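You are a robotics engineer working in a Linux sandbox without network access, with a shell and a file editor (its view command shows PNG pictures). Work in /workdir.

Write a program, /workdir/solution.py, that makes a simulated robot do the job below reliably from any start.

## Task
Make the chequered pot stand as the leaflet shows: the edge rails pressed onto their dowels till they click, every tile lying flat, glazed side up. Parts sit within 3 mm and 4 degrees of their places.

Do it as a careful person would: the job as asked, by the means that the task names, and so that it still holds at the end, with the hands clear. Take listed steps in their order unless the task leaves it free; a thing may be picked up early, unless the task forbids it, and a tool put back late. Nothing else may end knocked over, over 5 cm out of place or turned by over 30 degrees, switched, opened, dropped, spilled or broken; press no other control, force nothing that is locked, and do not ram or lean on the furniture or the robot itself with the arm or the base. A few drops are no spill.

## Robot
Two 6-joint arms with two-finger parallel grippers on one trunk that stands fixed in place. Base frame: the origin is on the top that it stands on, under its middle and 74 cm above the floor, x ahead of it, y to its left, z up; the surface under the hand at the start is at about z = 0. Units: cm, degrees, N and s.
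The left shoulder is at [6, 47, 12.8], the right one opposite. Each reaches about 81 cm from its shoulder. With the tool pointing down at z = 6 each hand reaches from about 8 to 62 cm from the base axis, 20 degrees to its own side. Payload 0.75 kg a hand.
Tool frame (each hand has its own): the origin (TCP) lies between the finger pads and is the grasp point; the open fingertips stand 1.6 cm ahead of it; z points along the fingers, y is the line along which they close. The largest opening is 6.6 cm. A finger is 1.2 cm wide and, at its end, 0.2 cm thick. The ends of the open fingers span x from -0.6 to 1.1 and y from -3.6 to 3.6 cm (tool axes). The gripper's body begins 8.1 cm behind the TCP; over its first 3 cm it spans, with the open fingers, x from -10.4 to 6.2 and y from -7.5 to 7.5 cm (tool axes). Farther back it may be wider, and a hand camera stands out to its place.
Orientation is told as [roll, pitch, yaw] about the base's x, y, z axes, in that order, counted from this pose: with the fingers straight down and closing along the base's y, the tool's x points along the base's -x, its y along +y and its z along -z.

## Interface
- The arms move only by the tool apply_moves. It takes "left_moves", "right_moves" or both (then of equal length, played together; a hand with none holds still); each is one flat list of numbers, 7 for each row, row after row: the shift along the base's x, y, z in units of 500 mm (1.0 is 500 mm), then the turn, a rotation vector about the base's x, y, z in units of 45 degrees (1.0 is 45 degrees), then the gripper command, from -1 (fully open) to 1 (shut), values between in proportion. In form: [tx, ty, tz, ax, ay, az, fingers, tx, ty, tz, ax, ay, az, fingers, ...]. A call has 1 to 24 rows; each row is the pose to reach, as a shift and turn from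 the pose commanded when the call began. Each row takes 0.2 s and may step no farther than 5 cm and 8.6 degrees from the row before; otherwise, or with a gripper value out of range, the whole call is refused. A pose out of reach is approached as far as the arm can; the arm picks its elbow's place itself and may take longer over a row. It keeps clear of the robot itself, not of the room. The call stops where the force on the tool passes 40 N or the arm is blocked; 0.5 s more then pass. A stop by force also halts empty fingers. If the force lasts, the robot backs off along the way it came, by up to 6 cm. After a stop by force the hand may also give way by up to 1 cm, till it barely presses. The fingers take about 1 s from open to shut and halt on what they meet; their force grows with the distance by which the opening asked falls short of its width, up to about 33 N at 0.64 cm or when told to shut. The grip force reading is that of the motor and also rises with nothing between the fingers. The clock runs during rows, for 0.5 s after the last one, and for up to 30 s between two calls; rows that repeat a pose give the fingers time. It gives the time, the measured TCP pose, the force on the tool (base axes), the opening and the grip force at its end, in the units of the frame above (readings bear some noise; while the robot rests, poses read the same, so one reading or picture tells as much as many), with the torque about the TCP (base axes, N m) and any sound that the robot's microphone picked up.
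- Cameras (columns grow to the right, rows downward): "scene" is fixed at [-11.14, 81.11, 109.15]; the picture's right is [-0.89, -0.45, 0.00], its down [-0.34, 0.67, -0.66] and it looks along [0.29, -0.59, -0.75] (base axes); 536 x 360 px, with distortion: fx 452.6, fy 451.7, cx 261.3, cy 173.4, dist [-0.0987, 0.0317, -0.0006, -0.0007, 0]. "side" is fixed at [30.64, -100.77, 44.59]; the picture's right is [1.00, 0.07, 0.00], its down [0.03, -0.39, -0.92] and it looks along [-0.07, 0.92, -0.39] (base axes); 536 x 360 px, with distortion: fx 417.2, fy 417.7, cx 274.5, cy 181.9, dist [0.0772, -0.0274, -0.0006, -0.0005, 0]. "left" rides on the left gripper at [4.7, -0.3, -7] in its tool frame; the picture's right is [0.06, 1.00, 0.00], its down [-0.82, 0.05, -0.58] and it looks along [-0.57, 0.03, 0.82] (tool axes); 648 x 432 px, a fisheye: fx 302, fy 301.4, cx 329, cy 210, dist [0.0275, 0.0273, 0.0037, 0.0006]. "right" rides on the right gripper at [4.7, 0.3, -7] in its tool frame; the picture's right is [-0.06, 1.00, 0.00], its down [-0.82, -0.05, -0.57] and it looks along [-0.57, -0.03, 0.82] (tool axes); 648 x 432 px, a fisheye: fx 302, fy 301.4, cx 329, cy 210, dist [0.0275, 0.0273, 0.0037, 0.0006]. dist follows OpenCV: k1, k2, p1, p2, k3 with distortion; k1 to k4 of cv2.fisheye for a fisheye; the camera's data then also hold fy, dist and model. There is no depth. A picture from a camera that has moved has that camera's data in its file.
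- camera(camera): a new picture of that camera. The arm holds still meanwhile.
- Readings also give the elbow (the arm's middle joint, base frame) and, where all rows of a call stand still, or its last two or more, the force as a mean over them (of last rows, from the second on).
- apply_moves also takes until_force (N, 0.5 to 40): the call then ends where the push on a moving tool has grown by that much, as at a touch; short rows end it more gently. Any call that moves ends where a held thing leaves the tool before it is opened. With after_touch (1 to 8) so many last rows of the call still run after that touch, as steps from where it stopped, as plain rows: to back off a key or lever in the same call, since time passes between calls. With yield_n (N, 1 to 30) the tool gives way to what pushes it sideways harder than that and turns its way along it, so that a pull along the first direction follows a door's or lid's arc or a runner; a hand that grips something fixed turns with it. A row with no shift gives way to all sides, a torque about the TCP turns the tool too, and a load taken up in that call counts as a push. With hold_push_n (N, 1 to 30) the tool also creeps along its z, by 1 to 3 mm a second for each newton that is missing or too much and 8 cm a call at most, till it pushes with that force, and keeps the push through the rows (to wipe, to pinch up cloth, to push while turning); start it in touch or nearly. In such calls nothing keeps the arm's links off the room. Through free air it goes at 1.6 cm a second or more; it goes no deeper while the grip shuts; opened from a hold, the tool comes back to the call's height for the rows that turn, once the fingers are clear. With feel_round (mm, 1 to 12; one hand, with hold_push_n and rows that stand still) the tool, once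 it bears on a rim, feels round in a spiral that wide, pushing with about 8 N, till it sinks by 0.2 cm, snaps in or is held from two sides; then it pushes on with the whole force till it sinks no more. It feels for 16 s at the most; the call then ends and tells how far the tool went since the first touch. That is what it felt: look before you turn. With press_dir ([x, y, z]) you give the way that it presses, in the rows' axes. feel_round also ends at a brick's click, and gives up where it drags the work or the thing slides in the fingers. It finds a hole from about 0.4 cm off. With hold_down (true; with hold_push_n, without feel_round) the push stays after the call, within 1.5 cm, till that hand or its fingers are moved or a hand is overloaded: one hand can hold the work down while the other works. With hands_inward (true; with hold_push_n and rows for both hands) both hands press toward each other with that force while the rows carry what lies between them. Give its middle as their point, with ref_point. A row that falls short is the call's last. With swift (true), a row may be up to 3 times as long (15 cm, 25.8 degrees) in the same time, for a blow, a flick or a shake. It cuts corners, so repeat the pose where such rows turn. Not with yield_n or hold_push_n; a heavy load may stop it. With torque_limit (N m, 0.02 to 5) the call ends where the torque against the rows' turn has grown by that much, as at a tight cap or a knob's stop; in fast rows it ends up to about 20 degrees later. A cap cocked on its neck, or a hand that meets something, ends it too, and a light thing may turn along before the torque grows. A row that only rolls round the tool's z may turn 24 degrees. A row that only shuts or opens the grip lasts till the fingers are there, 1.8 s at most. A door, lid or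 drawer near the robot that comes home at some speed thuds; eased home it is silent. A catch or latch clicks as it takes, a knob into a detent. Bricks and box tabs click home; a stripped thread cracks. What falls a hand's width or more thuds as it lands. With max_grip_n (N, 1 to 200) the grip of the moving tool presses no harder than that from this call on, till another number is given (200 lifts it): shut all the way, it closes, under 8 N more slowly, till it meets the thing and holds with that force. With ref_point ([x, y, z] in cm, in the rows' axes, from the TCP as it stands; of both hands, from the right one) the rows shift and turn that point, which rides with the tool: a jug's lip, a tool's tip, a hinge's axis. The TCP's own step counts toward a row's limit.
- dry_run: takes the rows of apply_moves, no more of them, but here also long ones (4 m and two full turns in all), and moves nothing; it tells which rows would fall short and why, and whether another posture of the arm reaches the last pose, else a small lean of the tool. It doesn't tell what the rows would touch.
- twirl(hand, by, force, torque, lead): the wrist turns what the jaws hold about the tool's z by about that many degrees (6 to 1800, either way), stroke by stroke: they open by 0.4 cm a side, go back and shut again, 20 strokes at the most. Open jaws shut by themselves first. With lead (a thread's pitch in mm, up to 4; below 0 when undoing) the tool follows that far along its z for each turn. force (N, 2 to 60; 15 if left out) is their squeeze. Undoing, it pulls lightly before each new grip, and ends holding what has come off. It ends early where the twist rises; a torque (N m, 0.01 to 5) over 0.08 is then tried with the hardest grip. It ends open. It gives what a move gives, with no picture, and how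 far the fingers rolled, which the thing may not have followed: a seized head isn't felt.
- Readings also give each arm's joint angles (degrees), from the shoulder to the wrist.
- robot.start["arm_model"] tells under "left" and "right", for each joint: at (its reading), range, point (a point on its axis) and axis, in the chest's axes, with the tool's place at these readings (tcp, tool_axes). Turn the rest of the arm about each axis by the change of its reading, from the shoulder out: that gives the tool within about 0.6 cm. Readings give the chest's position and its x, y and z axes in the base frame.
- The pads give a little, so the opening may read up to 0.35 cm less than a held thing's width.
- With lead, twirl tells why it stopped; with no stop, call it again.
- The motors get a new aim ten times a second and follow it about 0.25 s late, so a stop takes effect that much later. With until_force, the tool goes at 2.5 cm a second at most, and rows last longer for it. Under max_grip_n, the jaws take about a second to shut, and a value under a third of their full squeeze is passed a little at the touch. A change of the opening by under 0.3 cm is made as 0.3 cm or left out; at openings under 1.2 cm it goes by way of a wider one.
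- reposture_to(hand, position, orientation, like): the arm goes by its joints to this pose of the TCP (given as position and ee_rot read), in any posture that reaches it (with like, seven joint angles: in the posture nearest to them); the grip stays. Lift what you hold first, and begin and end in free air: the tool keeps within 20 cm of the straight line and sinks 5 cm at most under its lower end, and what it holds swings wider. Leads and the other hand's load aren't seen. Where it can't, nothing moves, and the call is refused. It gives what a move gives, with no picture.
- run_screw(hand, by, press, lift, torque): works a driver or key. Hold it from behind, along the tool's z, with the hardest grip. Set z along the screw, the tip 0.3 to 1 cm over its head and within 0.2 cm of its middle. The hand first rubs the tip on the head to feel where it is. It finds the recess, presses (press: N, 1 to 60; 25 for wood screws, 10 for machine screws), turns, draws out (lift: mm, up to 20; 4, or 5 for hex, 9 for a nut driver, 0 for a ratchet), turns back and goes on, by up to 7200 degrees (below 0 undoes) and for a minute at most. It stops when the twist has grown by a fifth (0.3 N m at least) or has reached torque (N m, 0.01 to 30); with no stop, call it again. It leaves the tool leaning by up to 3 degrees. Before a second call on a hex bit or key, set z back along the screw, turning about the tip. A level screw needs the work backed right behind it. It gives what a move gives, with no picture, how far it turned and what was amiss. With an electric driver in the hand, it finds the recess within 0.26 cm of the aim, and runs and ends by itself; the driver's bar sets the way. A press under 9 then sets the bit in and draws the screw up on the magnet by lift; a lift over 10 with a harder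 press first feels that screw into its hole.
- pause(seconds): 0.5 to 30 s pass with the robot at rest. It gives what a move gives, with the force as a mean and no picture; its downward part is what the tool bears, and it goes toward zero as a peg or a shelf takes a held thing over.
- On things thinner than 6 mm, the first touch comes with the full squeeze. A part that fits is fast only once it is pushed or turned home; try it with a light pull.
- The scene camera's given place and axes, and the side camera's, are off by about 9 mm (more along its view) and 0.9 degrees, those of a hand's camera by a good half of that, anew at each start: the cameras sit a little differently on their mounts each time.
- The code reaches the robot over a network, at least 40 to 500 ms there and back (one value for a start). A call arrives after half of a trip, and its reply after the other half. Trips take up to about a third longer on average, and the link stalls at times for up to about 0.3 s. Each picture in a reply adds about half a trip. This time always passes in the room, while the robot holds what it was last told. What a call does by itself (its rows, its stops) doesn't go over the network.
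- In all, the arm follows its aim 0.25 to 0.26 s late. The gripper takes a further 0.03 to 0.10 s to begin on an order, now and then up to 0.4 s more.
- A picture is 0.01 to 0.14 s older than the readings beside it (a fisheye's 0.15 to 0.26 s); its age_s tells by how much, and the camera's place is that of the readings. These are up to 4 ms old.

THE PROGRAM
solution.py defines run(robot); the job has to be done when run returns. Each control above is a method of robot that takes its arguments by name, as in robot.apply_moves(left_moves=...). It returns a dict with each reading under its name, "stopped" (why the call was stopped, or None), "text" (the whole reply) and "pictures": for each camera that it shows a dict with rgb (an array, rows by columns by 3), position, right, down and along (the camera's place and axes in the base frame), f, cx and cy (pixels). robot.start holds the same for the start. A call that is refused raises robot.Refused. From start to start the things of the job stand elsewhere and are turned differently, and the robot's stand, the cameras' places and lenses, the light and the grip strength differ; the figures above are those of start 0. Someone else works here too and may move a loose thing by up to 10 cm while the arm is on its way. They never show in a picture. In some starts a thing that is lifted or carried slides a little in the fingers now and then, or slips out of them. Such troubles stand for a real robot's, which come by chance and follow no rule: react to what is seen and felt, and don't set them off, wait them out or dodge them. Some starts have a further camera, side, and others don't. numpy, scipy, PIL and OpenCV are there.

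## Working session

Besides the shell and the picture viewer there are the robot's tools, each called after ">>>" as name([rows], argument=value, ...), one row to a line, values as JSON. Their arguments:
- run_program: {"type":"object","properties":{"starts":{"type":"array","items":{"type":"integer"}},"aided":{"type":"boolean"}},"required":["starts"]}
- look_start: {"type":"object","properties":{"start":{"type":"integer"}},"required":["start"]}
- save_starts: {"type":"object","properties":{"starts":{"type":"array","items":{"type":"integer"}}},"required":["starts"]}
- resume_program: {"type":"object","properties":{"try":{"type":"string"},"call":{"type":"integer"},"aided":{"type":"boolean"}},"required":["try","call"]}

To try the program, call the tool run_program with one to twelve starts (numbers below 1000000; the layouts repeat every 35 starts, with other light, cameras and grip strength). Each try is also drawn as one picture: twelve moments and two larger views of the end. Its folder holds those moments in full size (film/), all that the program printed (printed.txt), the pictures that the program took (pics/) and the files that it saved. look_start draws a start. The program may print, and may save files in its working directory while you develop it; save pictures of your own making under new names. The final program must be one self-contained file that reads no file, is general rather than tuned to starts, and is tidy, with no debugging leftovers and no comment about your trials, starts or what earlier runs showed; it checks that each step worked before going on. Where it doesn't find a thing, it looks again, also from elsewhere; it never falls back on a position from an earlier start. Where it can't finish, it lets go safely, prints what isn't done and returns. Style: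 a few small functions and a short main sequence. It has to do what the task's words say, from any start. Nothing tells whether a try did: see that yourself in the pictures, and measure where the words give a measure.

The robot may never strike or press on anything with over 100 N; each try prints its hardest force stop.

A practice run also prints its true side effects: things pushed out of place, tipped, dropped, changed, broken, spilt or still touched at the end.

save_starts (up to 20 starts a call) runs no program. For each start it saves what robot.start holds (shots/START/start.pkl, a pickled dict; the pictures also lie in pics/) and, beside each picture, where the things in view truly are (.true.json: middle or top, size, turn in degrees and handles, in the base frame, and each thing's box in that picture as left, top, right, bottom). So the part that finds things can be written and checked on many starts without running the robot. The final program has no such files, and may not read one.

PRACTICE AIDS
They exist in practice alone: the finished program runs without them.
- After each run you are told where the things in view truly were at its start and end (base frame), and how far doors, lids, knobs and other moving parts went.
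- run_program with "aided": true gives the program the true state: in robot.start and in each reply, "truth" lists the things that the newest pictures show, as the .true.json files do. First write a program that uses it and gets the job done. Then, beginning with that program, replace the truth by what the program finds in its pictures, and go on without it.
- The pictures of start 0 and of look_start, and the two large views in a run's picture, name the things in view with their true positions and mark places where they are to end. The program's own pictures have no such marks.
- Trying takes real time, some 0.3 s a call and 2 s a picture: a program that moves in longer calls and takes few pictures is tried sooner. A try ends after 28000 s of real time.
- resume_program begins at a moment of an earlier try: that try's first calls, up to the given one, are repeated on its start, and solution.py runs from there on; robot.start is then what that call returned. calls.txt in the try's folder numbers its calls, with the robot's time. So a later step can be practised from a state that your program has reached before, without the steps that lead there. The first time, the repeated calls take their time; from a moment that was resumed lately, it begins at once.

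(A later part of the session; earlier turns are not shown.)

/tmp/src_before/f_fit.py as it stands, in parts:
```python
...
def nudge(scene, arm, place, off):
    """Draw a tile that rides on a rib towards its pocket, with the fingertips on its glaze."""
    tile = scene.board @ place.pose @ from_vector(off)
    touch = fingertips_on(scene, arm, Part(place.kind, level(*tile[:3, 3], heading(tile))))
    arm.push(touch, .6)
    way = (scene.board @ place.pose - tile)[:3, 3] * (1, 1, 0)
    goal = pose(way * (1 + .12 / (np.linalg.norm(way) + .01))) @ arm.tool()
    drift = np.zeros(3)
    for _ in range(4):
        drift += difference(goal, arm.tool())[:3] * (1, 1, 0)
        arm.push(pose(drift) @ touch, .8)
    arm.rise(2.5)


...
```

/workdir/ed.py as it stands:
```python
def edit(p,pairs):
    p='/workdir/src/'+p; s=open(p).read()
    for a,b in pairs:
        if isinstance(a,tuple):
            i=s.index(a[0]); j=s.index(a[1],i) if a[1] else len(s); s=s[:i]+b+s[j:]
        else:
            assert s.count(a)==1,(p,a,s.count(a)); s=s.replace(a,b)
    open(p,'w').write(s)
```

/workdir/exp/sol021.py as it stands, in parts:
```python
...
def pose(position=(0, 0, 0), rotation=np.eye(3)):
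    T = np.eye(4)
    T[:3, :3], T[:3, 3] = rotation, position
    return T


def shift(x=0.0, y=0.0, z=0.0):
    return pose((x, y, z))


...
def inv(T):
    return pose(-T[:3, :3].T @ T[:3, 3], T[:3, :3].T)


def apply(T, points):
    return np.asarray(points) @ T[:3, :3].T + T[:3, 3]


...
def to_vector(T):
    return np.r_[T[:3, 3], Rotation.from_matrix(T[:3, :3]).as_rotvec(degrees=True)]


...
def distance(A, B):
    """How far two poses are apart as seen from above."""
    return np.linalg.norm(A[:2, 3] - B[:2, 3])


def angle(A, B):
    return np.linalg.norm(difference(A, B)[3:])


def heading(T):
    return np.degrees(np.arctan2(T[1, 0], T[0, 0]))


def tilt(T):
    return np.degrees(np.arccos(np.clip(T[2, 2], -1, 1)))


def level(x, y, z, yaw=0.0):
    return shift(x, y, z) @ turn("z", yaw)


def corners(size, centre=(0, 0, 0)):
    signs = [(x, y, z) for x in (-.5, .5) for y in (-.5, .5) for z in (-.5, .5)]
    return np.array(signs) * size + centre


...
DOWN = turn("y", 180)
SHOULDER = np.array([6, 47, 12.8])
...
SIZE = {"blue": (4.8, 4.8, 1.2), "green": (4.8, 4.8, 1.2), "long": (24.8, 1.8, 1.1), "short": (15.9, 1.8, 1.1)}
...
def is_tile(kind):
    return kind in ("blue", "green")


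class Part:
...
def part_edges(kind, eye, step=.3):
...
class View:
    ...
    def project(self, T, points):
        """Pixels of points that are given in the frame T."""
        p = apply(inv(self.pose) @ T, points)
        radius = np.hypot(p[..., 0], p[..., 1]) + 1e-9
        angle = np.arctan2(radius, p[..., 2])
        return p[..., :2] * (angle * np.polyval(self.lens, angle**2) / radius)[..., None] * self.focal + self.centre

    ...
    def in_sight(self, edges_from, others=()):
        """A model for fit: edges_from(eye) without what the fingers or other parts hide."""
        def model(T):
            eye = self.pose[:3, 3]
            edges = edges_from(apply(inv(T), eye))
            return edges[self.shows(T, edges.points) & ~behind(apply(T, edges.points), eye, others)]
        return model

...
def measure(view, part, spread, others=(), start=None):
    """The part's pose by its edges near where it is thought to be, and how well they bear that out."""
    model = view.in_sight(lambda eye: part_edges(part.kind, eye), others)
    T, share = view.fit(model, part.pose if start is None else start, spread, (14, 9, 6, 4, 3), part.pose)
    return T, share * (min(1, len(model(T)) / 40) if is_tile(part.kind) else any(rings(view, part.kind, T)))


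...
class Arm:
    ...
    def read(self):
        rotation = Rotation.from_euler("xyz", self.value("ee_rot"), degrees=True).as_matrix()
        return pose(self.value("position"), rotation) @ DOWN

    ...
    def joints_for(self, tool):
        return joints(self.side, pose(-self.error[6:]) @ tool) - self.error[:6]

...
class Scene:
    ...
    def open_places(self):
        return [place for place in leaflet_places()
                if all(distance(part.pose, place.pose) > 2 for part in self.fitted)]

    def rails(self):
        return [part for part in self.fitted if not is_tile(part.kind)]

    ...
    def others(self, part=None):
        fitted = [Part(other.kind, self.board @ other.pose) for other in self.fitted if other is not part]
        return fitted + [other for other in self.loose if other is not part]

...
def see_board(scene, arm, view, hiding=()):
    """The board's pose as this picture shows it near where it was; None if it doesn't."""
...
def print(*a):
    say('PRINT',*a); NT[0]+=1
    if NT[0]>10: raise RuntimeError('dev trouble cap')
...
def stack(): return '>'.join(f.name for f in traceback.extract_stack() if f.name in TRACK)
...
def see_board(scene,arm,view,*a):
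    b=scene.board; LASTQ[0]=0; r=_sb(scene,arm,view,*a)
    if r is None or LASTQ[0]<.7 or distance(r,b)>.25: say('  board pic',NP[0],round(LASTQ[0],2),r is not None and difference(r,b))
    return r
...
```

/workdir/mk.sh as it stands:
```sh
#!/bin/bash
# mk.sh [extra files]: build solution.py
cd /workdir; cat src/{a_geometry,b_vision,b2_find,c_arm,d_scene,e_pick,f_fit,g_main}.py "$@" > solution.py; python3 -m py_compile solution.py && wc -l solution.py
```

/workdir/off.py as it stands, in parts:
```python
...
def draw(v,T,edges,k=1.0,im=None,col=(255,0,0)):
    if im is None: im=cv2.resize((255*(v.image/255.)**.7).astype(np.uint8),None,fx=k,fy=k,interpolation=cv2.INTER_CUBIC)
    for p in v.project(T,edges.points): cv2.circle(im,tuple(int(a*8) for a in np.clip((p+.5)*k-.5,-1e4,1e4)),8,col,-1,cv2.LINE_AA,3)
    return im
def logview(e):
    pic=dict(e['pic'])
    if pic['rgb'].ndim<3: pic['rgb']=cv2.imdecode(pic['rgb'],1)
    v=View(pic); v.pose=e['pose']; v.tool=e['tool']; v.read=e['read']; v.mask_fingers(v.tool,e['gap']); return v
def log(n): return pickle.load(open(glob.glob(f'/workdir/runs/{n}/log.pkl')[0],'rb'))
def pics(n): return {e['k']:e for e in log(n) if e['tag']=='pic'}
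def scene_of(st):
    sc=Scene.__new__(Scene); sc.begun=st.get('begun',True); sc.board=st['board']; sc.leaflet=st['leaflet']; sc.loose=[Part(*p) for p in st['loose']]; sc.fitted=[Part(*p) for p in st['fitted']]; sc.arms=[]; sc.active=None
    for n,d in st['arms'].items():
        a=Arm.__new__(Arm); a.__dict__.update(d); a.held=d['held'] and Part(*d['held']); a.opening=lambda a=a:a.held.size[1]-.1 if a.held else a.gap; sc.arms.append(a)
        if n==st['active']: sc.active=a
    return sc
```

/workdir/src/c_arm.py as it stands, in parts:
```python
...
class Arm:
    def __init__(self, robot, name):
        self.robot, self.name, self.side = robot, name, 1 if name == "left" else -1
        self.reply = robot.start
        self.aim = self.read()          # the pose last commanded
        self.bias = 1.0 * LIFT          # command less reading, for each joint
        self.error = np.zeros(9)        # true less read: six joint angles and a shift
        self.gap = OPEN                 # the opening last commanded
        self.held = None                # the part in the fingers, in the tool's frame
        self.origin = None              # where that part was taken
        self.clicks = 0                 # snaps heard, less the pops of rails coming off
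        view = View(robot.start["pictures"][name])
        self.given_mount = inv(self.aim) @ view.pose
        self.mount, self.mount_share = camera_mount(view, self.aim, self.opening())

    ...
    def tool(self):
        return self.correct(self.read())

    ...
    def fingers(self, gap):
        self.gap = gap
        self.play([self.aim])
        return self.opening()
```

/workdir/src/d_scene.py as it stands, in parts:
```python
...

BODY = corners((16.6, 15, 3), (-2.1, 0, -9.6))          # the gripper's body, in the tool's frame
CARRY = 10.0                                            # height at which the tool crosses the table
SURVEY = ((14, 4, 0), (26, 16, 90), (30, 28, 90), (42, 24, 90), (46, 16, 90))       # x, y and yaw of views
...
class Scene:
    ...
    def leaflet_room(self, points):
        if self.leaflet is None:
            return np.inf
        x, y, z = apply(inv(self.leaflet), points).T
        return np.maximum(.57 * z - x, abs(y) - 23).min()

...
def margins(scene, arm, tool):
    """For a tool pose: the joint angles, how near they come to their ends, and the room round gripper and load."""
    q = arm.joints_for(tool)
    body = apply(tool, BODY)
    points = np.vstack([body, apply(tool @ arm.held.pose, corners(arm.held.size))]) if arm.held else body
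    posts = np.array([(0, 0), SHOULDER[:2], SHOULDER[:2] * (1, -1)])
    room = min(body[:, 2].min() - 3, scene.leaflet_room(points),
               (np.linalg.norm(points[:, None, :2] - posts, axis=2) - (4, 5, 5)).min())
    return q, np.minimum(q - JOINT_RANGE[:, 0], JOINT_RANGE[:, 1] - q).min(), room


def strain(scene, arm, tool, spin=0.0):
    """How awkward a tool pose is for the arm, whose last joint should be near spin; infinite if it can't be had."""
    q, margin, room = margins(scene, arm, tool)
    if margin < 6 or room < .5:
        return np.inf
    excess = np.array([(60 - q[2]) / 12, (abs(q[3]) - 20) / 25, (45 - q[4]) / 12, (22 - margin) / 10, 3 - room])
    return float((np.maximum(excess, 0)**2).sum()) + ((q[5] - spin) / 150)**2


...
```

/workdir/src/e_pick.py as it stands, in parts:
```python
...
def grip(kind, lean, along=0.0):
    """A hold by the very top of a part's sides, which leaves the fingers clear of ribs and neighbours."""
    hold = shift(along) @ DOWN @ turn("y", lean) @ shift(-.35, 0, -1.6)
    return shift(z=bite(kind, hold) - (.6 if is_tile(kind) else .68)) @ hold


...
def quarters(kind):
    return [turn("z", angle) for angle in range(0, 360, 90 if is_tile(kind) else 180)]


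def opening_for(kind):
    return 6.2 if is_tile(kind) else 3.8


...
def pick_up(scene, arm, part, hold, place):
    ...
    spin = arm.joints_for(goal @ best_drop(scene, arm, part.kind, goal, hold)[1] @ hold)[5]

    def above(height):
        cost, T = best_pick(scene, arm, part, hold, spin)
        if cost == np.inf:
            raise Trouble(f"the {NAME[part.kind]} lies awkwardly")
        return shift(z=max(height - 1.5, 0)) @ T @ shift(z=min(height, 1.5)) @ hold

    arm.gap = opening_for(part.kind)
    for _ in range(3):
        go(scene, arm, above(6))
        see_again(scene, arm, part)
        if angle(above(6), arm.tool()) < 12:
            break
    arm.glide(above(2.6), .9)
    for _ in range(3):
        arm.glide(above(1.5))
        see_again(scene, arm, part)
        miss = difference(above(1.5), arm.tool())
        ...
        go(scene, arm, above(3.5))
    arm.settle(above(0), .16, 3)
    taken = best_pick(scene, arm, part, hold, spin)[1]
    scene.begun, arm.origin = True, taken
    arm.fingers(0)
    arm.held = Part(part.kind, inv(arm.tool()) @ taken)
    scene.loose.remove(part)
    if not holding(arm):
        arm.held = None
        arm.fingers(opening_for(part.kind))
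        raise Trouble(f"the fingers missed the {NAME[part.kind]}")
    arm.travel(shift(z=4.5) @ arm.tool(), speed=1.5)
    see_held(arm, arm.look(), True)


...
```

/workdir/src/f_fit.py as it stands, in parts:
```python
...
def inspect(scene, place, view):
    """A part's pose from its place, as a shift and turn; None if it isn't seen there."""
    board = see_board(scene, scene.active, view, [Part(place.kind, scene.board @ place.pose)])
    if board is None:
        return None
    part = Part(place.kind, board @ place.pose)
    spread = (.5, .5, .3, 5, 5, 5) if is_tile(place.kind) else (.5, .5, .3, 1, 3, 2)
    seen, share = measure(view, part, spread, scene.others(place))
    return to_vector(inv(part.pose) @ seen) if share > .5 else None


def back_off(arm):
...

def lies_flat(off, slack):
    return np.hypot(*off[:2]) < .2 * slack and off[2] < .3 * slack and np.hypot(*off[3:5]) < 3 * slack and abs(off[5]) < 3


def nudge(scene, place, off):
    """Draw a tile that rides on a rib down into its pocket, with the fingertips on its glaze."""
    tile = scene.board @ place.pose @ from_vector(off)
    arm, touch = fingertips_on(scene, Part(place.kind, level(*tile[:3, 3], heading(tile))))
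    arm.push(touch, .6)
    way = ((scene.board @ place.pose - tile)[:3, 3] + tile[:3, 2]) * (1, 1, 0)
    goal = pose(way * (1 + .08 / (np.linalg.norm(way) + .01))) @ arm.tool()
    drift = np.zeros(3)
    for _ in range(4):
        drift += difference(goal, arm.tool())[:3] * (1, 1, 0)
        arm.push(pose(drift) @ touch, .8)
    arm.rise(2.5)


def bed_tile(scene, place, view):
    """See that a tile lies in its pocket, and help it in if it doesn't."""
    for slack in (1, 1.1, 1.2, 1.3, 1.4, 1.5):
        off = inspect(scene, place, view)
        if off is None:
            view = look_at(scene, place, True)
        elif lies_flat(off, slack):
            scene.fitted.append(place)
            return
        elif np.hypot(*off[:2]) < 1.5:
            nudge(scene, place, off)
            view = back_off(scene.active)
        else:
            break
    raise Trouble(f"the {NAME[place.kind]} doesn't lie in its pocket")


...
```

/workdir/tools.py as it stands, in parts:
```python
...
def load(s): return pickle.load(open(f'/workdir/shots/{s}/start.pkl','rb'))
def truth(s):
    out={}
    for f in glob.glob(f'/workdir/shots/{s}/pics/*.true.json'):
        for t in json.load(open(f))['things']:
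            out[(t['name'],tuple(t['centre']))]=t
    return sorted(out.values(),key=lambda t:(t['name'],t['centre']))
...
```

```bash
cd /workdir; cat > /tmp/e5.py <<'E'
exec(open('/workdir/off.py').read())
from scipy.optimize import differential_evolution
S=pickle.load(open('/tmp/S.pkl','rb'))
def cyl(p,cx,R,H,k=0):
    d=np.stack([np.hypot(p[...,0]-cx-k*p[...,2],p[...,1])-R,p[...,2]-H],-1)
    return np.linalg.norm(np.maximum(d,0),axis=-1)+np.minimum(d.max(-1),0)
A=[(s,T,f) for s,T,f in S if s*T[1,3]<20]
Ts=np.array([T for s,T,f in A]); sd=np.array([s for s,T,f in A]); F=np.array([f for s,T,f in A])
def clear(x):
    GR=np.vstack([corners((2,7.8,0),(0,0,1.6))[::2],corners((4,11.6,0),(0,0,-2))[::2],[(-x[5],0,-x[6]),(-x[5]/2,0,-x[6]),(0,7.5,-9.6),(0,-7.5,-9.6),(x[7],0,-9.6),(0,0,-9.6),(0,0,0),(0,0,-15),(0,0,-20)]])
    p=np.einsum('nij,kj->nki',Ts[:,:3,:3],GR)+Ts[:,None,:3,3]
    return np.minimum(cyl(p,x[0],x[1],x[2]),cyl(p,x[0],x[3],99,x[4])).min(1)-2
def loss(x):
    c=clear(x); return np.logaddexp(0,np.where(F==1,c,-c)/.3)@np.where(F==1,5,1)
r=differential_evolution(loss,[(-4,4),(0,10),(0,10),(-3,8),(-.5,.3),(5,14),(6,16),(2,9)],maxiter=80,popsize=12,seed=1)
c=clear(r.x); print(len(F),F.sum(),r.x,r.fun)
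print('fail clear',np.percentile(c[F==1],(0,5,50,90,97,100)),'free',np.percentile(c[F==0],(0,.5,2,5)))
for i in np.where((F==1)&(c>.7))[0]: print(Ts[i,:3,3],round(c[i],1),to_vector(Ts[i]@DOWN)[3:],sd[i])
P=np.array([t['centre'] for s in range(35) for t in truth(s) if 'tile' in t['name']])
print(np.sort(np.hypot(P[:,0],P[:,1]))[:10],np.sort(np.hypot(P[:,0]-6,abs(P[:,1])-47))[:12])
E
time python3 /tmp/e5.py
```

```text
1184 70 [ 1.25  2.59  2.87  2.7  -0.36 11.19  9.45  6.89] 289.2963129031905
fail clear [-3.71 -3.2  -0.83  0.21  0.8   1.66] free [-1.3  -0.93 -0.46 -0.06]
[6.43 5.81 3.  ] 1.2 [  -0.     -0.   -118.19] 1
[  0.47 -16.77   6.  ] 0.8 [-28.03   8.33  73.09] -1
[ 9.15 12.91  7.  ] 0.8 [  28.     17.85 -112.31] 1
[10.49 -2.87  3.  ] 0.8 [-24.91   8.31 141.25] -1
[13.8  -2.43  2.  ] 1.7 [-25.44   7.73 144.3 ] -1
[11.45 11.74 12.98 13.9  13.96 15.06 15.06 15.63 15.65 16.98] [14.32 14.71 15.06 15.24 15.25 15.34 15.51 15.65 15.98 16.15 16.21 16.44]
real	0m27.070s
user	0m26.791s
sys	0m2.219s
```

```bash
cd /workdir; python3 - <<'E'
from ed import edit
edit('d_scene.py',[
('''BODY = corners((16.6, 15, 3), (-2.1, 0, -9.6))          # the gripper's body, in the tool's frame
''','''BODY = np.vstack([corners((16.6, y, 3), (-2.1, 0, -9.6)) for y in (15, 5)])                 # in the tool's frame
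JAWS = np.vstack([corners((2, 7.8, 0), (0, 0, 1.6)), corners((4, 11.6, 0), (0, 0, -2))])    # when they are open
PLINTH = (9.8, 6.1)                                     # radius and height of an arm's base
'''),
(('    body = apply(tool, BODY)','    return q, np.minimum'),'''    body, jaws = apply(tool, BODY), apply(tool, JAWS)
    points = np.vstack([body, apply(tool @ arm.held.pose, corners(arm.held.size))]) if arm.held else body
    x, y, z = np.vstack([points, jaws]).T
    out = np.hypot(x - SHOULDER[0], abs(y) - SHOULDER[1])
    plinth = np.linalg.norm(np.maximum(np.c_[out, z] - PLINTH, 0), axis=1) - 1.5
    mast = np.hypot(x - 1.2 + .36 * z, y) - 5
    room = min(body[:, 2].min() - 3, scene.leaflet_room(points), plinth.min(), out.min() - 5, mast.min())
'''),
('''    return float((np.maximum(excess, 0)**2).sum()) + ((q[5] - spin) / 150)**2''',
'''    shunned = sum(np.linalg.norm((tool - T)[:3, 3]) < 5 and angle(tool, T) < 7 for T in arm.shunned)
    return float((np.maximum(excess, 0)**2).sum()) + ((q[5] - spin) / 150)**2 + 8 * shunned'''),
])
edit('c_arm.py',[('''        self.clicks = 0 ''','''        self.shunned = []               # poses at which it has been stopped or has missed a part
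        self.clicks = 0 '''),
('''                self.aim = self.read()
                raise''','''                self.aim = self.read()
                self.shunned.append(self.tool())
                raise''')])
edit('e_pick.py',[('''        arm.held = None
        arm.fingers(opening_for(part.kind))
''','''        arm.held = None
        arm.shunned.append(arm.tool())
        arm.fingers(opening_for(part.kind))
''')])
s=open('off.py').read().replace("a.__dict__.update(d);","a.shunned=[]; a.__dict__.update(d);"); open('off.py','w').write(s)
E
cat > /tmp/f.py <<'E'
exec(open('/workdir/off.py').read())
L=log('021_start3'); st=[e for e in L if e['tag']=='step'][0]['scene']; sc=scene_of(st)
for a in sc.arms: a.error=a.error*0; a.held=None
R=[]
for s in range(35):
    for t in truth(s):
        if 'tile' not in t['name']: continue
        T=level(*t['centre'],t['yaw']); arm=sc.arms[int(T[1,3]>0)]
        r=np.hypot(T[0,3]-6,abs(T[1,3])-47)
        if r>21 and np.hypot(T[0,3],T[1,3])>20: continue
        o=[(strain(sc,arm,T@Q@grip('blue',lean)),margins(sc,arm,T@Q@grip('blue',lean))[1:],lean) for Q in quarters('blue') for lean in (0,10,20,28)]
        b=min(o,key=lambda x:x[0]); 
        R.append((b[0],s,t['centre'],t['yaw'],t['tilt'],round(r,1),np.round(b[1],1),b[2],round(max([x[1][1] for x in o if x[1][0]>6],default=-9),1)))
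for r in sorted(R,key=lambda r:-r[0])[:22]: print(round(r[0],1),*r[1:])
E
python3 /tmp/f.py
```

```text
2.4 2 [12.0, -34.0, 0.6] -3.0 0 14.3 [31.6  1.5] 20 1.5
1.8 24 [11.1, -33.2, 0.6] -135.0 0 14.7 [32.2  1.7] 20 1.7
1.8 28 [20.9, -44.8, 1.8] 68.0 0 15.1 [37.5  1.7] 28 1.7
1.5 7 [20.6, -40.5, 1.7] -108.0 23 16.0 [37.6  1.8] 28 1.8
0.5 24 [7.2, 10.8, 0.6] -122.0 0 36.2 [38.1  2.4] 0 5.4
0.4 25 [10.2, -5.2, 0.6] 154.0 0 42.0 [38.6  3.3] 20 5.0
0.3 3 [11.7, 1.0, 0.6] 115.0 0 46.4 [42.8  3.3] 20 4.6
0.3 12 [22.4, 45.2, 1.8] -46.0 0 16.5 [39.   2.5] 28 2.5
0.2 19 [11.0, -13.0, 0.6] -91.0 0 34.4 [44.7  3.3] 20 5.4
0.1 0 [3.7, 14.6, 0.6] 101.0 0 32.5 [46.1  3.3] 20 4.2
0.1 33 [5.8, -12.7, 0.6] 134.0 0 34.3 [36.7  2.9] 0 5.4
0.1 3 [12.2, 9.8, 0.6] 165.0 0 37.7 [47.6  3.3] 20 5.3
0.1 9 [16.5, 9.8, 1.3] 66.0 13 38.7 [44.4  4. ] 20 7.5
0.1 10 [17.0, -5.8, 1.3] 29.0 14 42.6 [37.2  4. ] 20 6.2
0.1 23 [8.1, -11.3, 0.6] -42.0 0 35.8 [48.3  2.9] 10 5.4
0.1 34 [14.3, 6.3, 0.6] 146.0 0 41.5 [38.2  3.3] 20 5.4
0.0 0 [16.2, 5.1, 1.2] 52.0 12 43.1 [35.1  3.9] 20 6.0
0.0 17 [16.8, -4.3, 1.3] 39.0 13 44.0 [33.3  4. ] 20 6.1
0.0 6 [11.8, 13.7, 0.6] -177.0 0 33.8 [36.4  2.8] 0 5.6
0.0 0 [8.0, -15.7, 0.6] 136.0 0 31.4 [53.5  3.3] 20 7.3
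0.0 22 [18.0, 5.8, 1.5] 163.0 19 42.9 [35.1  4.2] 20 8.0
0.0 0 [16.8, -9.9, 1.3] 13.0 14 38.6 [48.1  3.8] 10 7.8
```

```bash
cd /workdir; python3 exp/plancheck.py; for s in 3 5; do echo "== $s"; grep '^\[' runs/021_start$s/out.txt | grep -B3 -A1 -E 'NUDGED' | cut -c1-140; done
```

```text
42.51026630401611 20 1300
[ 7.6  4.5 30.   7.8] (33, 'carry', 'short', 0, 206)
[13.4  9.6 21.  10.1] (33, 'park')
[17.2  4.5 44.   9. ] (19, 'to', 'blue', np.float64(0.2))
[17.2  9.3 18.   6.7] (0, 'carry', 'short', np.float64(1.9), -52)
[17.2  9.3 18.   6.7] (3, 'carry', 'short', np.float64(1.9), -52)
[17.2  9.3 18.   6.7] (5, 'carry', 'short', np.float64(1.9), -52)
[32.8  0.6 18.   8.4] (0, 'carry', 'green', np.float64(0.1), -49)
[34.8  1.1 33.   4.1] (0, 'to', 'green', np.float64(0.9))
[32.5  1.3 18.   7.6] (2, 'carry', 'blue', np.float64(0.6), -104)
[35.3  1.4 23.   7.7] (24, 'carry', 'blue', np.float64(0.7), 114)
[34.5  1.5 17.   7.4] (10, 'to', 'green', np.float64(0.3))
[40.7  1.5 18.   7.4] (28, 'carry', 'blue', np.float64(0.6), 104)
[21.   8.6 16.  10.3] (33, 'to', 'blue', np.float64(0.5))
[13.4  9.6 21.  10.1] (33, 'park')
[34.5  9.6 19.  10.1] (2, 'park')
[np.float64(1.9), np.float64(1.9), np.float64(1.9), np.float64(1.9), np.float64(1.9), np.float64(1.9), np.float64(2.2), np.float64(2.9), np.float64(3.2), np.float64(3.2)]
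[65, 65, 65, 65, 65, 78, 78, 78, 78, 206]
[(4, 'carry', 'blue', np.float64(1.5), 137), (33, 'carry', 'short', 0, 206)]
== 3
[256 485.4]   lined [-0.03  0.04 -0.08 -0.22  0.12  0.02]
[257 486.4]   sink True steps 1 depth 0.33 [-0.06  0.03 -0.33] [-2.5 -3.9  1.6]
[262 491.4]   inspect pic 56 [ 0.01 -0.03  0.35  1.17  0.55  0.13] truth blue  [31.7, -7.6, 3.4] yaw 0.0 tilt 0
[271 504.9]   NUDGED
[273 506.2]   inspect pic 57 [ 0.01 -0.05  0.42  0.88  0.26 -0.06] truth blue  [31.7, -7.6, 3.4] yaw 0.0 tilt 0
[282 520.1]   NUDGED
[284 521.3]   inspect pic 58 [ 0.06  0.02  0.05 -0.3   0.56 -0.06] truth blue  [31.7, -7.6, 3.4] yaw 0.0 tilt 0
--
[335 628.5]   lined [ 0.07 -0.09 -0.1   0.18  0.1   0.  ]
[336 629.5]   sink True steps 1 depth 0.29 [-0.06 -0.02 -0.35] [ 3.3 -3.6  4. ]
[341 634.6]   inspect pic 72 [ 0.06 -0.06 -0.08 -0.86  2.95 -0.49] truth blue  [31.8, 2.8, 3.4] yaw 90.0 tilt 0
[350 648.3]   NUDGED
[352 649.6]   inspect pic 73 [-0.1  -0.02  0.   -0.   -0.4   0.03] truth blue  [31.7, 2.9, 3.4] yaw 90.0 tilt 0
--
[390 739.0]   lined [-0.04  0.06 -0.1   0.1   0.14 -0.  ]
[391 740.1]   sink True steps 1 depth 0.33 [-0.09 -0.   -0.28] [-5.3 10.   0.2]
[397 746.2]   inspect pic 84 [ 0.11 -0.01  0.38  0.35  1.6   0.01] truth blue  [37.0, -2.4, 3.4] yaw -91.0 tilt 0
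[407 760.8]   NUDGED
[409 762.0]   inspect pic 85 [-0.03 -0.    0.15 -0.75 -5.86  0.23] truth blue  [36.9, -2.4, 3.4] yaw -90.0 tilt 0
[418 775.8]   NUDGED
[420 777.1]   inspect pic 86 [-0.02  0.02  0.09 -0.18 -6.39  0.04] truth blue  [36.9, -2.3, 3.4] yaw -90.0 tilt 0
[430 793.5]   NUDGED
[432 794.8]   inspect pic 87 [-0.05 -0.07 -0.07 -0.11 -1.75  0.01] truth blue  [36.9, -2.4, 3.4] yaw -90.0 tilt 0
== 5
[284 592.3]   lined [-0.    0.01  0.05 -0.09  0.    0.17]
[285 593.5]   sink True steps 1 depth 0.12 [-0.03  0.01 -0.27] [-2.6  4.5  1.6]
[290 598.8]   inspect pic 71 [ 0.03 -0.08 -0.05 -1.26  4.11 -0.61] truth blue  [31.5, 2.9, 3.4] yaw 90.0 tilt 0
[299 613.2]   NUDGED
[301 614.4]   inspect pic 72 [-0.06 -0.04 -0.02  0.05  0.59 -0.12] truth blue  [31.5, 3.0, 3.4] yaw 90.0 tilt 0
--
[405 843.9]   lined [-0.01 -0.02 -0.01  0.04 -0.1  -0.19]
[406 845.1]   sink True steps 1 depth 0.33 [-0.13 -0.03 -0.29] [ 0.1 -0.7  2.4]
[411 850.5]   inspect pic 99 [-0.01 -0.08 -0.12 -2.94 -1.47 -0.66] truth green [31.5, -12.7, 3.4] yaw 0.0 tilt 0
[421 868.7]   NUDGED
[423 870.1]   inspect pic 100 [ 0.03 -0.02 -0.11 -2.07 -1.19 -0.49] truth green [31.6, -12.6, 3.4] yaw 0.0 tilt 0
```

```bash
cd /workdir; cat > exp/showtile.py <<'E'
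exec(open('/workdir/off.py').read())
ims=[]
for a in sys.argv[1:]:
    run,k=a.split(':'); e=pics(run)[int(k)]
    sc=scene_of(e['scene']); v=logview(e); arm=sc.active
    place=min([p for p in sc.open_places() if is_tile(p.kind)],key=lambda p:distance(sc.board@p.pose,v.tool))
    board=see_board(sc,arm,v,[Part(place.kind,sc.board@place.pose)])
    part=Part(place.kind,board@place.pose)
    T,s=measure(v,part,(.5,.5,.3,5,5,5),sc.others(place)); print(a,round(s,2),to_vector(inv(part.pose)@T))
    m=v.in_sight(lambda eye:part_edges(part.kind,eye),sc.others(place))
    K=3; im=draw(v,T,m(T),K); im=draw(v,part.pose,m(part.pose),K,im,(255,255,0))
    c=(v.project(T,np.zeros(3))*K).astype(int); im=cv2.copyMakeBorder(im,300,300,300,300,0)
    ims.append(im[c[1]+300-230:c[1]+300+230,c[0]+300-240:c[0]+300+240])
while len(ims)%3: ims.append(ims[0]*0)
cv2.imwrite('v/a.png',np.vstack([np.hstack(ims[i:i+3]) for i in range(0,len(ims),3)])[...,::-1])
E
python3 exp/showtile.py 021_start3:56 021_start3:85 021_start5:71 021_start3:84 020_start0:140 020_start4:126
```

```text
021_start3:56 0.78 [ 0.01 -0.03  0.35  1.17  0.55  0.13]
021_start3:85 0.92 [-0.03 -0.    0.15 -0.75 -5.86  0.23]
021_start5:71 0.92 [ 0.03 -0.08 -0.05 -1.26  4.11 -0.61]
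021_start3:84 0.98 [ 0.11 -0.01  0.38  0.35  1.6   0.01]
020_start0:140 0.97 [-0.25  0.19 -0.07 -3.29  3.51  0.26]
020_start4:126 1.0 [ 0.03 -0.18 -0.32  0.11  0.98 -0.25]
```

View /workdir/v/a.png

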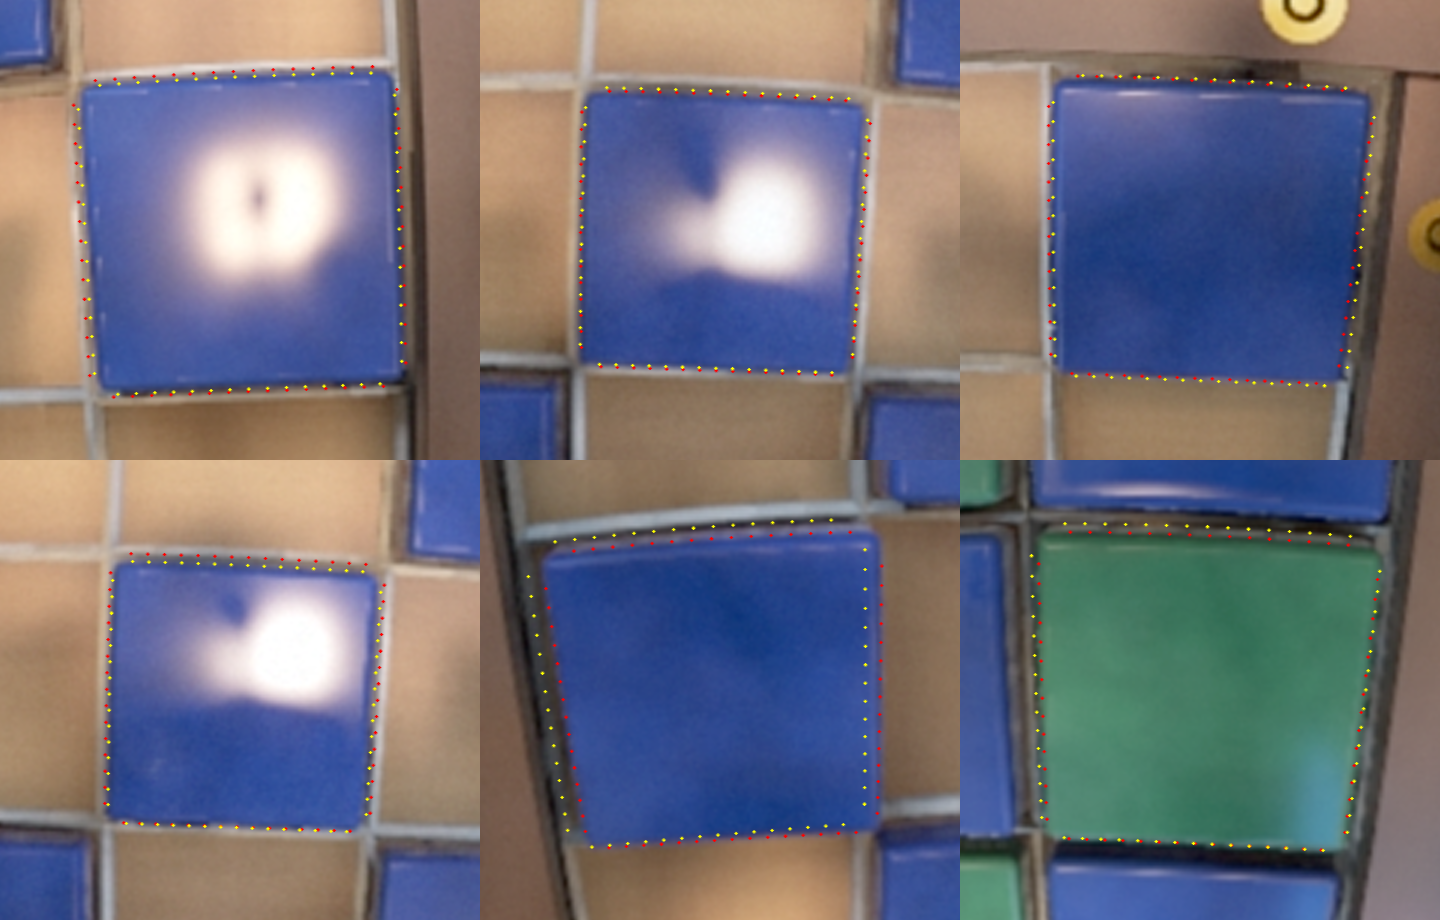

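```bash
cd /workdir; cat > /tmp/d.py <<'E'
exec(open('/workdir/off.py').read())
R=[]
for run in sys.argv[1:]:
  for e in log(run):
    if e['tag']!='pic' or not e['where'].endswith(('back_off','look_at')): continue
    sc=scene_of(e['scene']); v=logview(e); arm=sc.active
    if len(sc.rails())<4: continue
    place=min([p for p in sc.open_places()+sc.fitted if is_tile(p.kind)],key=lambda p:distance(sc.board@p.pose,v.tool@shift(z=6)))
    board=see_board(sc,arm,v,[Part(place.kind,sc.board@place.pose)])
    if board is None: print('no board',run,e['k']); continue
    part=Part(place.kind,board@place.pose)
    T,s=measure(v,part,(.5,.5,.03,.7,.7,5),sc.others(place)); o=to_vector(inv(part.pose)@T)
    t=min(e['truth'],key=lambda t:np.linalg.norm(part.pose[:3,3]-t['centre']))
    R.append((abs(o[:2]).max()+.042*abs(o[5]),run,e['k'],place.kind[0],round(s,2),o,t['centre'][2],t['tilt'],e['where'][-8:]))
print(len(R),np.percentile([r[0] for r in R],(50,80,90,95)),np.percentile([r[4] for r in R],(0,5,50)))
for r in sorted(R,key=lambda r:-r[0])[:12]: print(round(r[0],2),*r[1:])
print(np.percentile(np.abs([r[5] for r in R]),(50,95,100),axis=0))
E
python3 /tmp/d.py 020_start0 020_start2 020_start4 021_start1 021_start3 021_start5
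```

```text
93 [0.07 0.09 0.11 0.13] [0.57 0.65 0.87]
0.25 020_start0 140 b 0.92 [-0.24  0.08 -0.   -0.04  0.04  0.17] 3.6 5 back_off
0.15 020_start4 114 g 0.93 [-0.14  0.05  0.01  0.01 -0.01  0.33] 3.4 0 back_off
0.15 020_start4 59 b 0.62 [-0.14 -0.05  0.01  0.01 -0.03 -0.1 ] 3.4 0 back_off
0.13 020_start4 78 b 0.8 [ 0.13  0.09  0.01 -0.    0.02  0.13] 3.4 0 back_off
0.13 020_start4 126 g 0.65 [ 0.1  -0.13 -0.    0.04 -0.02 -0.12] 3.4 0 back_off
0.13 020_start2 75 b 0.77 [-0.12  0.09  0.01 -0.01  0.06 -0.08] 3.4 0 back_off
0.12 020_start4 72 b 0.68 [ 0.06  0.12  0.01 -0.05  0.02  0.13] 3.4 0 back_off
0.12 021_start5 80 b 0.87 [-0.06 -0.12 -0.    0.02  0.   -0.04] 3.4 0 back_off
0.12 021_start3 129 g 0.93 [-0.11  0.03 -0.    0.01  0.04  0.19] 3.4 0 back_off
0.11 020_start0 118 b 0.88 [-0.03 -0.11 -0.01 -0.02 -0.07 -0.09] 3.4 0 back_off
0.11 021_start3 130 g 0.92 [-0.1   0.07  0.   -0.01 -0.05 -0.19] 3.4 0 >look_at
0.11 021_start1 71 b 0.88 [-0.1   0.07 -0.    0.05  0.02 -0.18] 3.4 0 back_off
[[0.04 0.04 0.   0.02 0.03 0.16]
 [0.12 0.09 0.01 0.1  0.12 0.73]
 [0.24 0.13 0.02 0.23 0.15 1.16]]
```

```bash
cd /workdir; python3 - <<'E'
from ed import edit
edit('f_fit.py',[
('''    seen, share = measure(view, part, spread, scene.others(place))
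    return''','''    seen, share = measure(view, part, spread, scene.others(place))
    if is_tile(place.kind) and distance(seen, part.pose) < .35 and abs(seen[2, 3] - part.pose[2, 3]) < .6:
        seen = measure(view, part, (.5, .5, .03, .7, .7, 5), scene.others(place))[0]    # a free slant blurs the shift
    return'''),
(('def lies_flat','def nudge'),'''def lies_flat(off, slack):
    """A tile can only ride on a rib if a corner of it stands out over the rib's crest."""
    corner = abs(off[:2]).max() + SIZE["blue"][0] / 2 * np.radians(abs(off[5]))
    return corner < .16 * slack and off[2] < .3 and np.hypot(*off[3:5]) < 3


'''),
("way = ((scene.board @ place.pose - tile)[:3, 3] + tile[:3, 2]) * (1, 1, 0)","way = (scene.board @ place.pose - tile)[:3, 3] * (1, 1, 0)"),
("(1 + .08 / (np","(1 + .12 / (np"),
("(1, 1.1, 1.2, 1.3, 1.4, 1.5)","(1, 1.1, 1.2, 1.25, 1.3, 1.35)"),
])
E
for s in 3 5 1; do echo "== $s"; grep '^\[' runs/021_start$s/out.txt | sed -n '3,60p' | awk '/JOB .* blue/{exit}1' | cut -c1-130; done
```

```text
== 3
[42 89.2] JOB left long [46.94 22.8   1.8 ] tilt 0 -> [-8.9  0. ] lean 10 x 0.6
[52 112.0]   held pic 22 tilt was 1 [ 0.05  0.01  0.07  0.41 -0.06 -0.35] bite 0.75 1.7
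[63 141.8]   lined [ 0.09  0.03  0.03 -0.02  0.07  0.03]
[82 162.3]   sink True steps 19 depth 0.7 [-0.34  0.41 -0.55] [-3.2 10.7  2.2]
[88 167.9]   inspect pic 25 [-0.05 -0.06  0.45 -0.02  1.    0.12] truth long  [28.0, -4.9, 3.5] yaw -90.0 tilt 0
[93 177.8]    !! snap 
[94 179.3]   pressed 0 1 [-4.5, 11.2, 11.8]
[94 179.3] JOB left long [41.46 22.78  1.83] tilt 1 -> [8.9 0. ] lean 28 x 3.6
[107 206.8]   held pic 29 tilt was 1 [-0.05  0.01  0.09 -0.49  0.1  -0.28] bite 0.77 1.66
[109 211.7]   held changed pic 30 [ 0.05 -0.   -0.14  0.16 -1.54  0.14]
[118 237.7]   lined [-0.    0.01  0.19 -0.11 -0.14  0.14]
[128 248.7]   sink True steps 10 depth 0.7 [-0.13  0.02 -0.46] [ 5.8 -4.8  2.5]
[134 254.2]   inspect pic 32 [ 0.12 -0.02  0.08 -0.03 -0.38  0.14] truth long  [45.8, -5.0, 3.5] yaw -90.0 tilt 0
[141 268.8]    !! snap 
[142 270.5]   pressed 0 2 [4.1, -1.0, 14.7]
[142 270.5] JOB right short [ 47.03 -37.     1.59] tilt 1 -> [  0.  -11.5] lean 20 x 0.9
[152 292.2]   held pic 35 tilt was 1 [ 0.12  0.    0.12  0.51 -0.22 -0.09] bite 0.81 1.7
[162 318.3]   lined [-0.01  0.04  0.01 -0.06  0.01  0.05]
[169 326.1]   sink True steps 7 depth 0.7 [ 0.1  -0.05 -0.63] [-9.7 -3.4  4.2]
[175 331.8]   inspect pic 38 [-0.01 -0.04  0.04  0.02 -0.11 -0.07] truth short [36.8, -16.6, 3.5] yaw 90.0 tilt 0
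[183 343.7]    !! snap 
[184 345.4]   pressed 0 3 [0.0, -3.0, 24.5]
[184 345.4] JOB right short [ 41.47 -36.9    1.83] tilt 0 -> [ 0.  11.5] lean 28 x 3.1
[194 364.7]   held pic 41 tilt was 0 [ 0.27 -0.    0.05 -0.24  1.02 -0.11] bite 0.69 1.66
[196 370.5]   board pic 42 0.72 [ 0.27 -0.04  0.16 -0.05  0.12 -0.1 ]
[205 395.2]   lined [ 0.07 -0.06 -0.07 -0.15 -0.   -0.04]
[207 397.7]   sink True steps 2 depth 0.7 [-0.13  0.07 -0.58] [ 3.2 10.4  7.1]
[214 404.3]   inspect pic 44 [ 0.    0.01  0.25  0.01 -0.1  -0.1 ] truth short [37.0, 6.4, 3.5] yaw 90.0 tilt 0
[218 413.3]    !! snap 
[219 414.8]   pressed 0 4 [-4.5, -15.0, 3.2]
== 5
[42 94.6] JOB left long [46.92 23.08  1.53] tilt 0 -> [-8.9  0. ] lean 20 x 0.9
[52 119.1]   held pic 22 tilt was 1 [ 0.01 -0.01 -0.07 -0.99  0.11 -0.09] bite 0.61 1.73
[63 150.1]   lined [-0.06  0.12 -0.09  0.17 -0.02 -0.09]
[64 151.3]   sink True steps 1 depth 0.7 [-0.02  0.07 -0.64] [-2.8  6.7  1.9]
[70 157.4]   inspect pic 25 [ 0.05 -0.09  0.22  0.04  0.43  0.52] truth long  [28.1, -5.0, 3.5] yaw -90.0 tilt 0
[74 165.8]    !! snap 
[75 167.4]   pressed 0 1 [-5.1, 10.3, 8.1]
[75 167.4] JOB left long [41.39 23.04  1.78] tilt 1 -> [8.9 0. ] lean 28 x 6.1
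[92 210.4]   held pic 30 tilt was 0 [ 0.08  0.01  0.06  0.33  0.74 -0.13] bite 0.66 1.7
[97 221.7]   held changed pic 32 [-0.09  0.    0.58 -0.66  2.17  0.05]
[100 232.0]   lined [ 0.   -0.01 -0.01  0.13 -0.09 -0.33]
[101 233.4]   sink True steps 1 depth 0.7 [-0.06 -0.06 -0.42] [-5.3  5.2  2.5]
[107 239.4]   inspect pic 33 [-0.03  0.11  0.24  0.03 -0.2  -0.46] truth long  [45.8, -4.9, 3.5] yaw -90.0 tilt 0
[116 259.6]    !! snap 
[118 262.6]   pressed 0 2 [3.8, -5.1, -3.0]
[118 262.6] JOB right short [ 46.97 -36.9    1.72] tilt 0 -> [  0.  -11.5] lean 20 x 0.9
[130 291.8]   held pic 36 tilt was 0 [ 0.15  0.   -0.01  0.28  0.06 -0.15] bite 0.67 1.73
[132 297.2]   held changed pic 37 [-0.03  0.   -0.11 -0.11 -0.09 -0.01]
[141 322.6]   lined [ 0.14 -0.18 -0.08 -0.07  0.1  -0.15]
[144 326.3]   sink True steps 3 depth 0.7 [-0.05 -0.02 -0.93] [-3.1 -5.5  2.3]
[150 332.6]   inspect pic 39 [-0.04 -0.02  0.02  0.11 -0.28 -0.07] truth short [36.8, -16.5, 3.5] yaw 90.0 tilt 0
[158 345.9]    !! snap 
[159 347.7]   pressed 0 3 [-3.0, -4.8, 23.3]
[159 347.7] JOB right short [ 41.44 -36.84   1.85] tilt 0 -> [ 0.  11.5] lean 28 x 3.1
[168 364.9]   held pic 42 tilt was 1 [ 0.22 -0.01 -0.02 -0.75  0.59  0.12] bite 0.64 1.7
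[170 370.9]   board pic 43 0.73 [ 0.29  0.06 -0.05  0.44  0.01  0.39]
[175 384.1]   lined [ 0.01 -0.01 -0.08  0.05 -0.13  0.04]
[178 387.9]   sink True steps 3 depth 0.7 [-0.17 -0.   -0.9 ] [ -6.1 -17.7   0.1]
[184 393.9]   inspect pic 45 [ 0.03  0.03  0.15  0.   -1.17 -0.31] truth short [36.9, 6.5, 3.5] yaw 90.0 tilt 0
[192 408.1]    !! snap 
[193 409.8]   pressed 0 4 [0.1, 6.9, 26.1]
== 1
[42 89.5] JOB left long [47.08 32.45  1.72] tilt 0 -> [-8.9  0. ] lean 10 x 0.6
[52 112.0]   held pic 22 tilt was 0 [ 0.07  0.01 -0.03  0.59  0.23  0.06] bite 0.65 1.7
[58 125.8]   lined [ 0.   -0.05  0.09 -0.14  0.1   0.04]
[59 127.0]   sink True steps 1 depth 0.7 [-0.14 -0.09 -0.46] [ 2.4 -8.  10.7]
[65 132.8]   inspect pic 25 [-0.03 -0.05  0.31 -0.01 -0.46 -0.64] truth long  [28.1, 5.0, 3.5] yaw -90.0 tilt 0
[71 143.2]    !! snap 
[72 144.7]   pressed 0 1 [-2.3, 4.7, 15.4]
[72 144.7] JOB left long [41.56 32.45  1.87] tilt 0 -> [8.9 0. ] lean 20 x 0.9
[82 163.8]   held pic 28 tilt was 1 [ 0.16  0.   -0.08 -0.21  0.33  0.02] bite 0.6 1.7
[93 192.9]   lined [-0.02 -0.03  0.04  0.08  0.13 -0.06]
[111 212.1]   sink True steps 18 depth 0.7 [-0.08  0.47 -0.66] [-2.7  2.1  2. ]
[117 217.7]   inspect pic 31 [ 0.    0.07  0.37  0.01  0.59 -0.3 ] truth long  [45.8, 5.2, 3.5] yaw -90.0 tilt 0
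[124 231.3]    !! snap 
[125 232.9]   pressed 0 2 [-10.5, 9.7, 14.8]
[125 232.9] JOB right short [ 47.01 -27.28   1.59] tilt 1 -> [  0.  -11.5] lean 10 x 0.6
[135 254.3]   held pic 34 tilt was 1 [ 0.03 -0.   -0.07  0.29  0.1  -0.07] bite 0.61 1.7
[141 268.1]   lined [-0.04 -0.    0.01  0.22 -0.17 -0.16]
[144 271.4]   sink True steps 3 depth 0.7 [-0.01  0.01 -0.82] [-3.6 -2.7  4. ]
[150 277.3]   inspect pic 37 [ 0.   -0.03  0.02 -0.01 -0.07  0.08] truth short [36.9, -6.5, 3.5] yaw 90.0 tilt 0
[156 287.2]    !! snap 
[157 288.9]   pressed 0 3 [-3.5, -5.3, 17.8]
[157 288.9] JOB right short [ 41.47 -27.26   1.71] tilt 0 -> None lean 20 x 0.9
[166 304.9]   held pic 40 tilt was 0 [-0.18 -0.01  0.16 -0.06 -0.17 -0.05] bite 0.84 1.7
[173 320.3] JOB left short [32.06  6.91  3.85] tilt 0 -> [ 0.  11.5] lean 20 x 0.9
[200 392.5]   held pic 47 tilt was 1 [ 0.06 -0.    0.2  -1.06  2.16 -0.02] bite 0.86 1.7
[206 406.1]   lined [-0.03 -0.02 -0.02  0.    0.21 -0.07]
[208 408.4]   sink True steps 2 depth 0.7 [-0.07  0.01 -0.77] [ 1.6 -0.5  3.5]
[214 414.3]   inspect pic 50 [ 0.01  0.07  0.02 -0.01 -0.93 -0.16] truth short [36.9, 16.4, 3.5] yaw -90.0 tilt 0
[219 423.3]    !! snap 
[220 424.7]   pressed 0 4 [-4.7, 6.2, 12.4]
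```

```bash
cd /workdir; python3 - <<'E'
exec(open('/workdir/off.py').read())
for e in log('021_start1'):
    if 173<=e['call']<=200 and e['tag']!='step':
        print(e['call'],e['tag'],e['where'],e.get('rows',''),to_vector(e['tool']@DOWN), [ (k,p[:3,3].round(1).tolist(),round(heading(p),1),round(tilt(p),1)) for k,p in e['scene']['loose'] if k=='short'] if e['tag']=='pic' else '')
E
./mk.sh exp/dbg.py
```

```text
173 play put_down>release 2 [ 32.12   6.03   7.66  18.14  16.26 -88.56] 
174 play pick_up>park 23 [ 27.25 -41.49  22.14   2.34   0.12   0.84] 
175 play pick_up 22 [ 31.54   6.29  11.17  15.03  17.14 -89.25] 
176 pic pick_up  [ 31.65   6.28  11.14  14.96  17.   -89.3 ] [('short', [32.1, 6.9, 3.8], np.float64(-90.0), np.float64(0.0))]
178 play pick_up 33 [ 32.28   7.73  10.24 -13.82  12.31  88.61] 
179 pic pick_up  [ 32.25   7.61  10.25 -13.68  12.35  88.65] [('short', [32.3, 6.8, 3.7], np.float64(-90.1), np.float64(0.5))]
181 play pick_up 34 [ 32.1    6.03  10.3   12.23  17.28 -90.09] 
182 pic pick_up  [ 32.22   6.03  10.29  12.18  17.14 -90.05] [('short', [32.3, 6.9, 3.7], np.float64(90.0), np.float64(0.5))]
183 play pick_up 10 [ 32.27   6.18   7.2   14.79  15.88 -89.66] 
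184 play pick_up 12 [ 32.34   6.04   6.59  15.14  15.04 -88.97] 
185 pic pick_up  [ 32.44   6.     6.61  15.11  14.92 -89.01] [('short', [32.3, 6.9, 3.6], np.float64(89.9), np.float64(0.8))]
187 play pick_up 34 [ 32.23   7.89   8.38 -14.71  12.05  88.92] 
188 play pick_up 9 [ 32.32   7.79   7.06 -16.26  14.32  88.94] 
189 pic pick_up  [ 32.31   7.68   7.06 -16.06  14.4   88.94] [('short', [32.4, 6.8, 3.8], np.float64(90.0), np.float64(0.4))]
191 play pick_up 34 [ 31.91   5.75   8.24  10.97  17.97 -90.83] 
192 play pick_up 9 [ 32.17   6.15   5.9   15.61  17.08 -89.5 ] 
193 pic pick_up  [ 32.31   6.16   5.91  15.52  16.94 -89.49] [('short', [32.3, 6.9, 3.7], np.float64(90.2), np.float64(0.3))]
195 play pick_up 35 [ 32.25   7.96   8.29 -14.46  12.3   88.78] 
196 play pick_up>settle 9 [ 32.4    7.85   5.62 -16.07  13.93  89.37] 
197 play pick_up>settle 12 [ 32.36   7.68   5.29 -15.45  14.91  88.98] 
198 play pick_up 1 [ 32.34   7.8    5.12 -14.99  14.76  89.08] 
199 play pick_up 5 [ 32.06   7.92   8.53 -13.52  14.84  89.1 ] 
200 pic pick_up  [ 32.05   7.79   8.56 -13.36  14.9   89.14] []
1502 solution.py
```

```bash
cd /workdir; python3 - <<'E'
from ed import edit
edit('e_pick.py',[('''    arm.gap = opening_for(part.kind)
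    for _ in range(3):
        go''','''    spin = arm.joints_for(above(0))[5]      # from here on, keep to the side that was chosen
    arm.gap = opening_for(part.kind)
    for _ in range(3):
        go''')])
E
./mk.sh exp/dbg.py
```

```text
1503 solution.py
```

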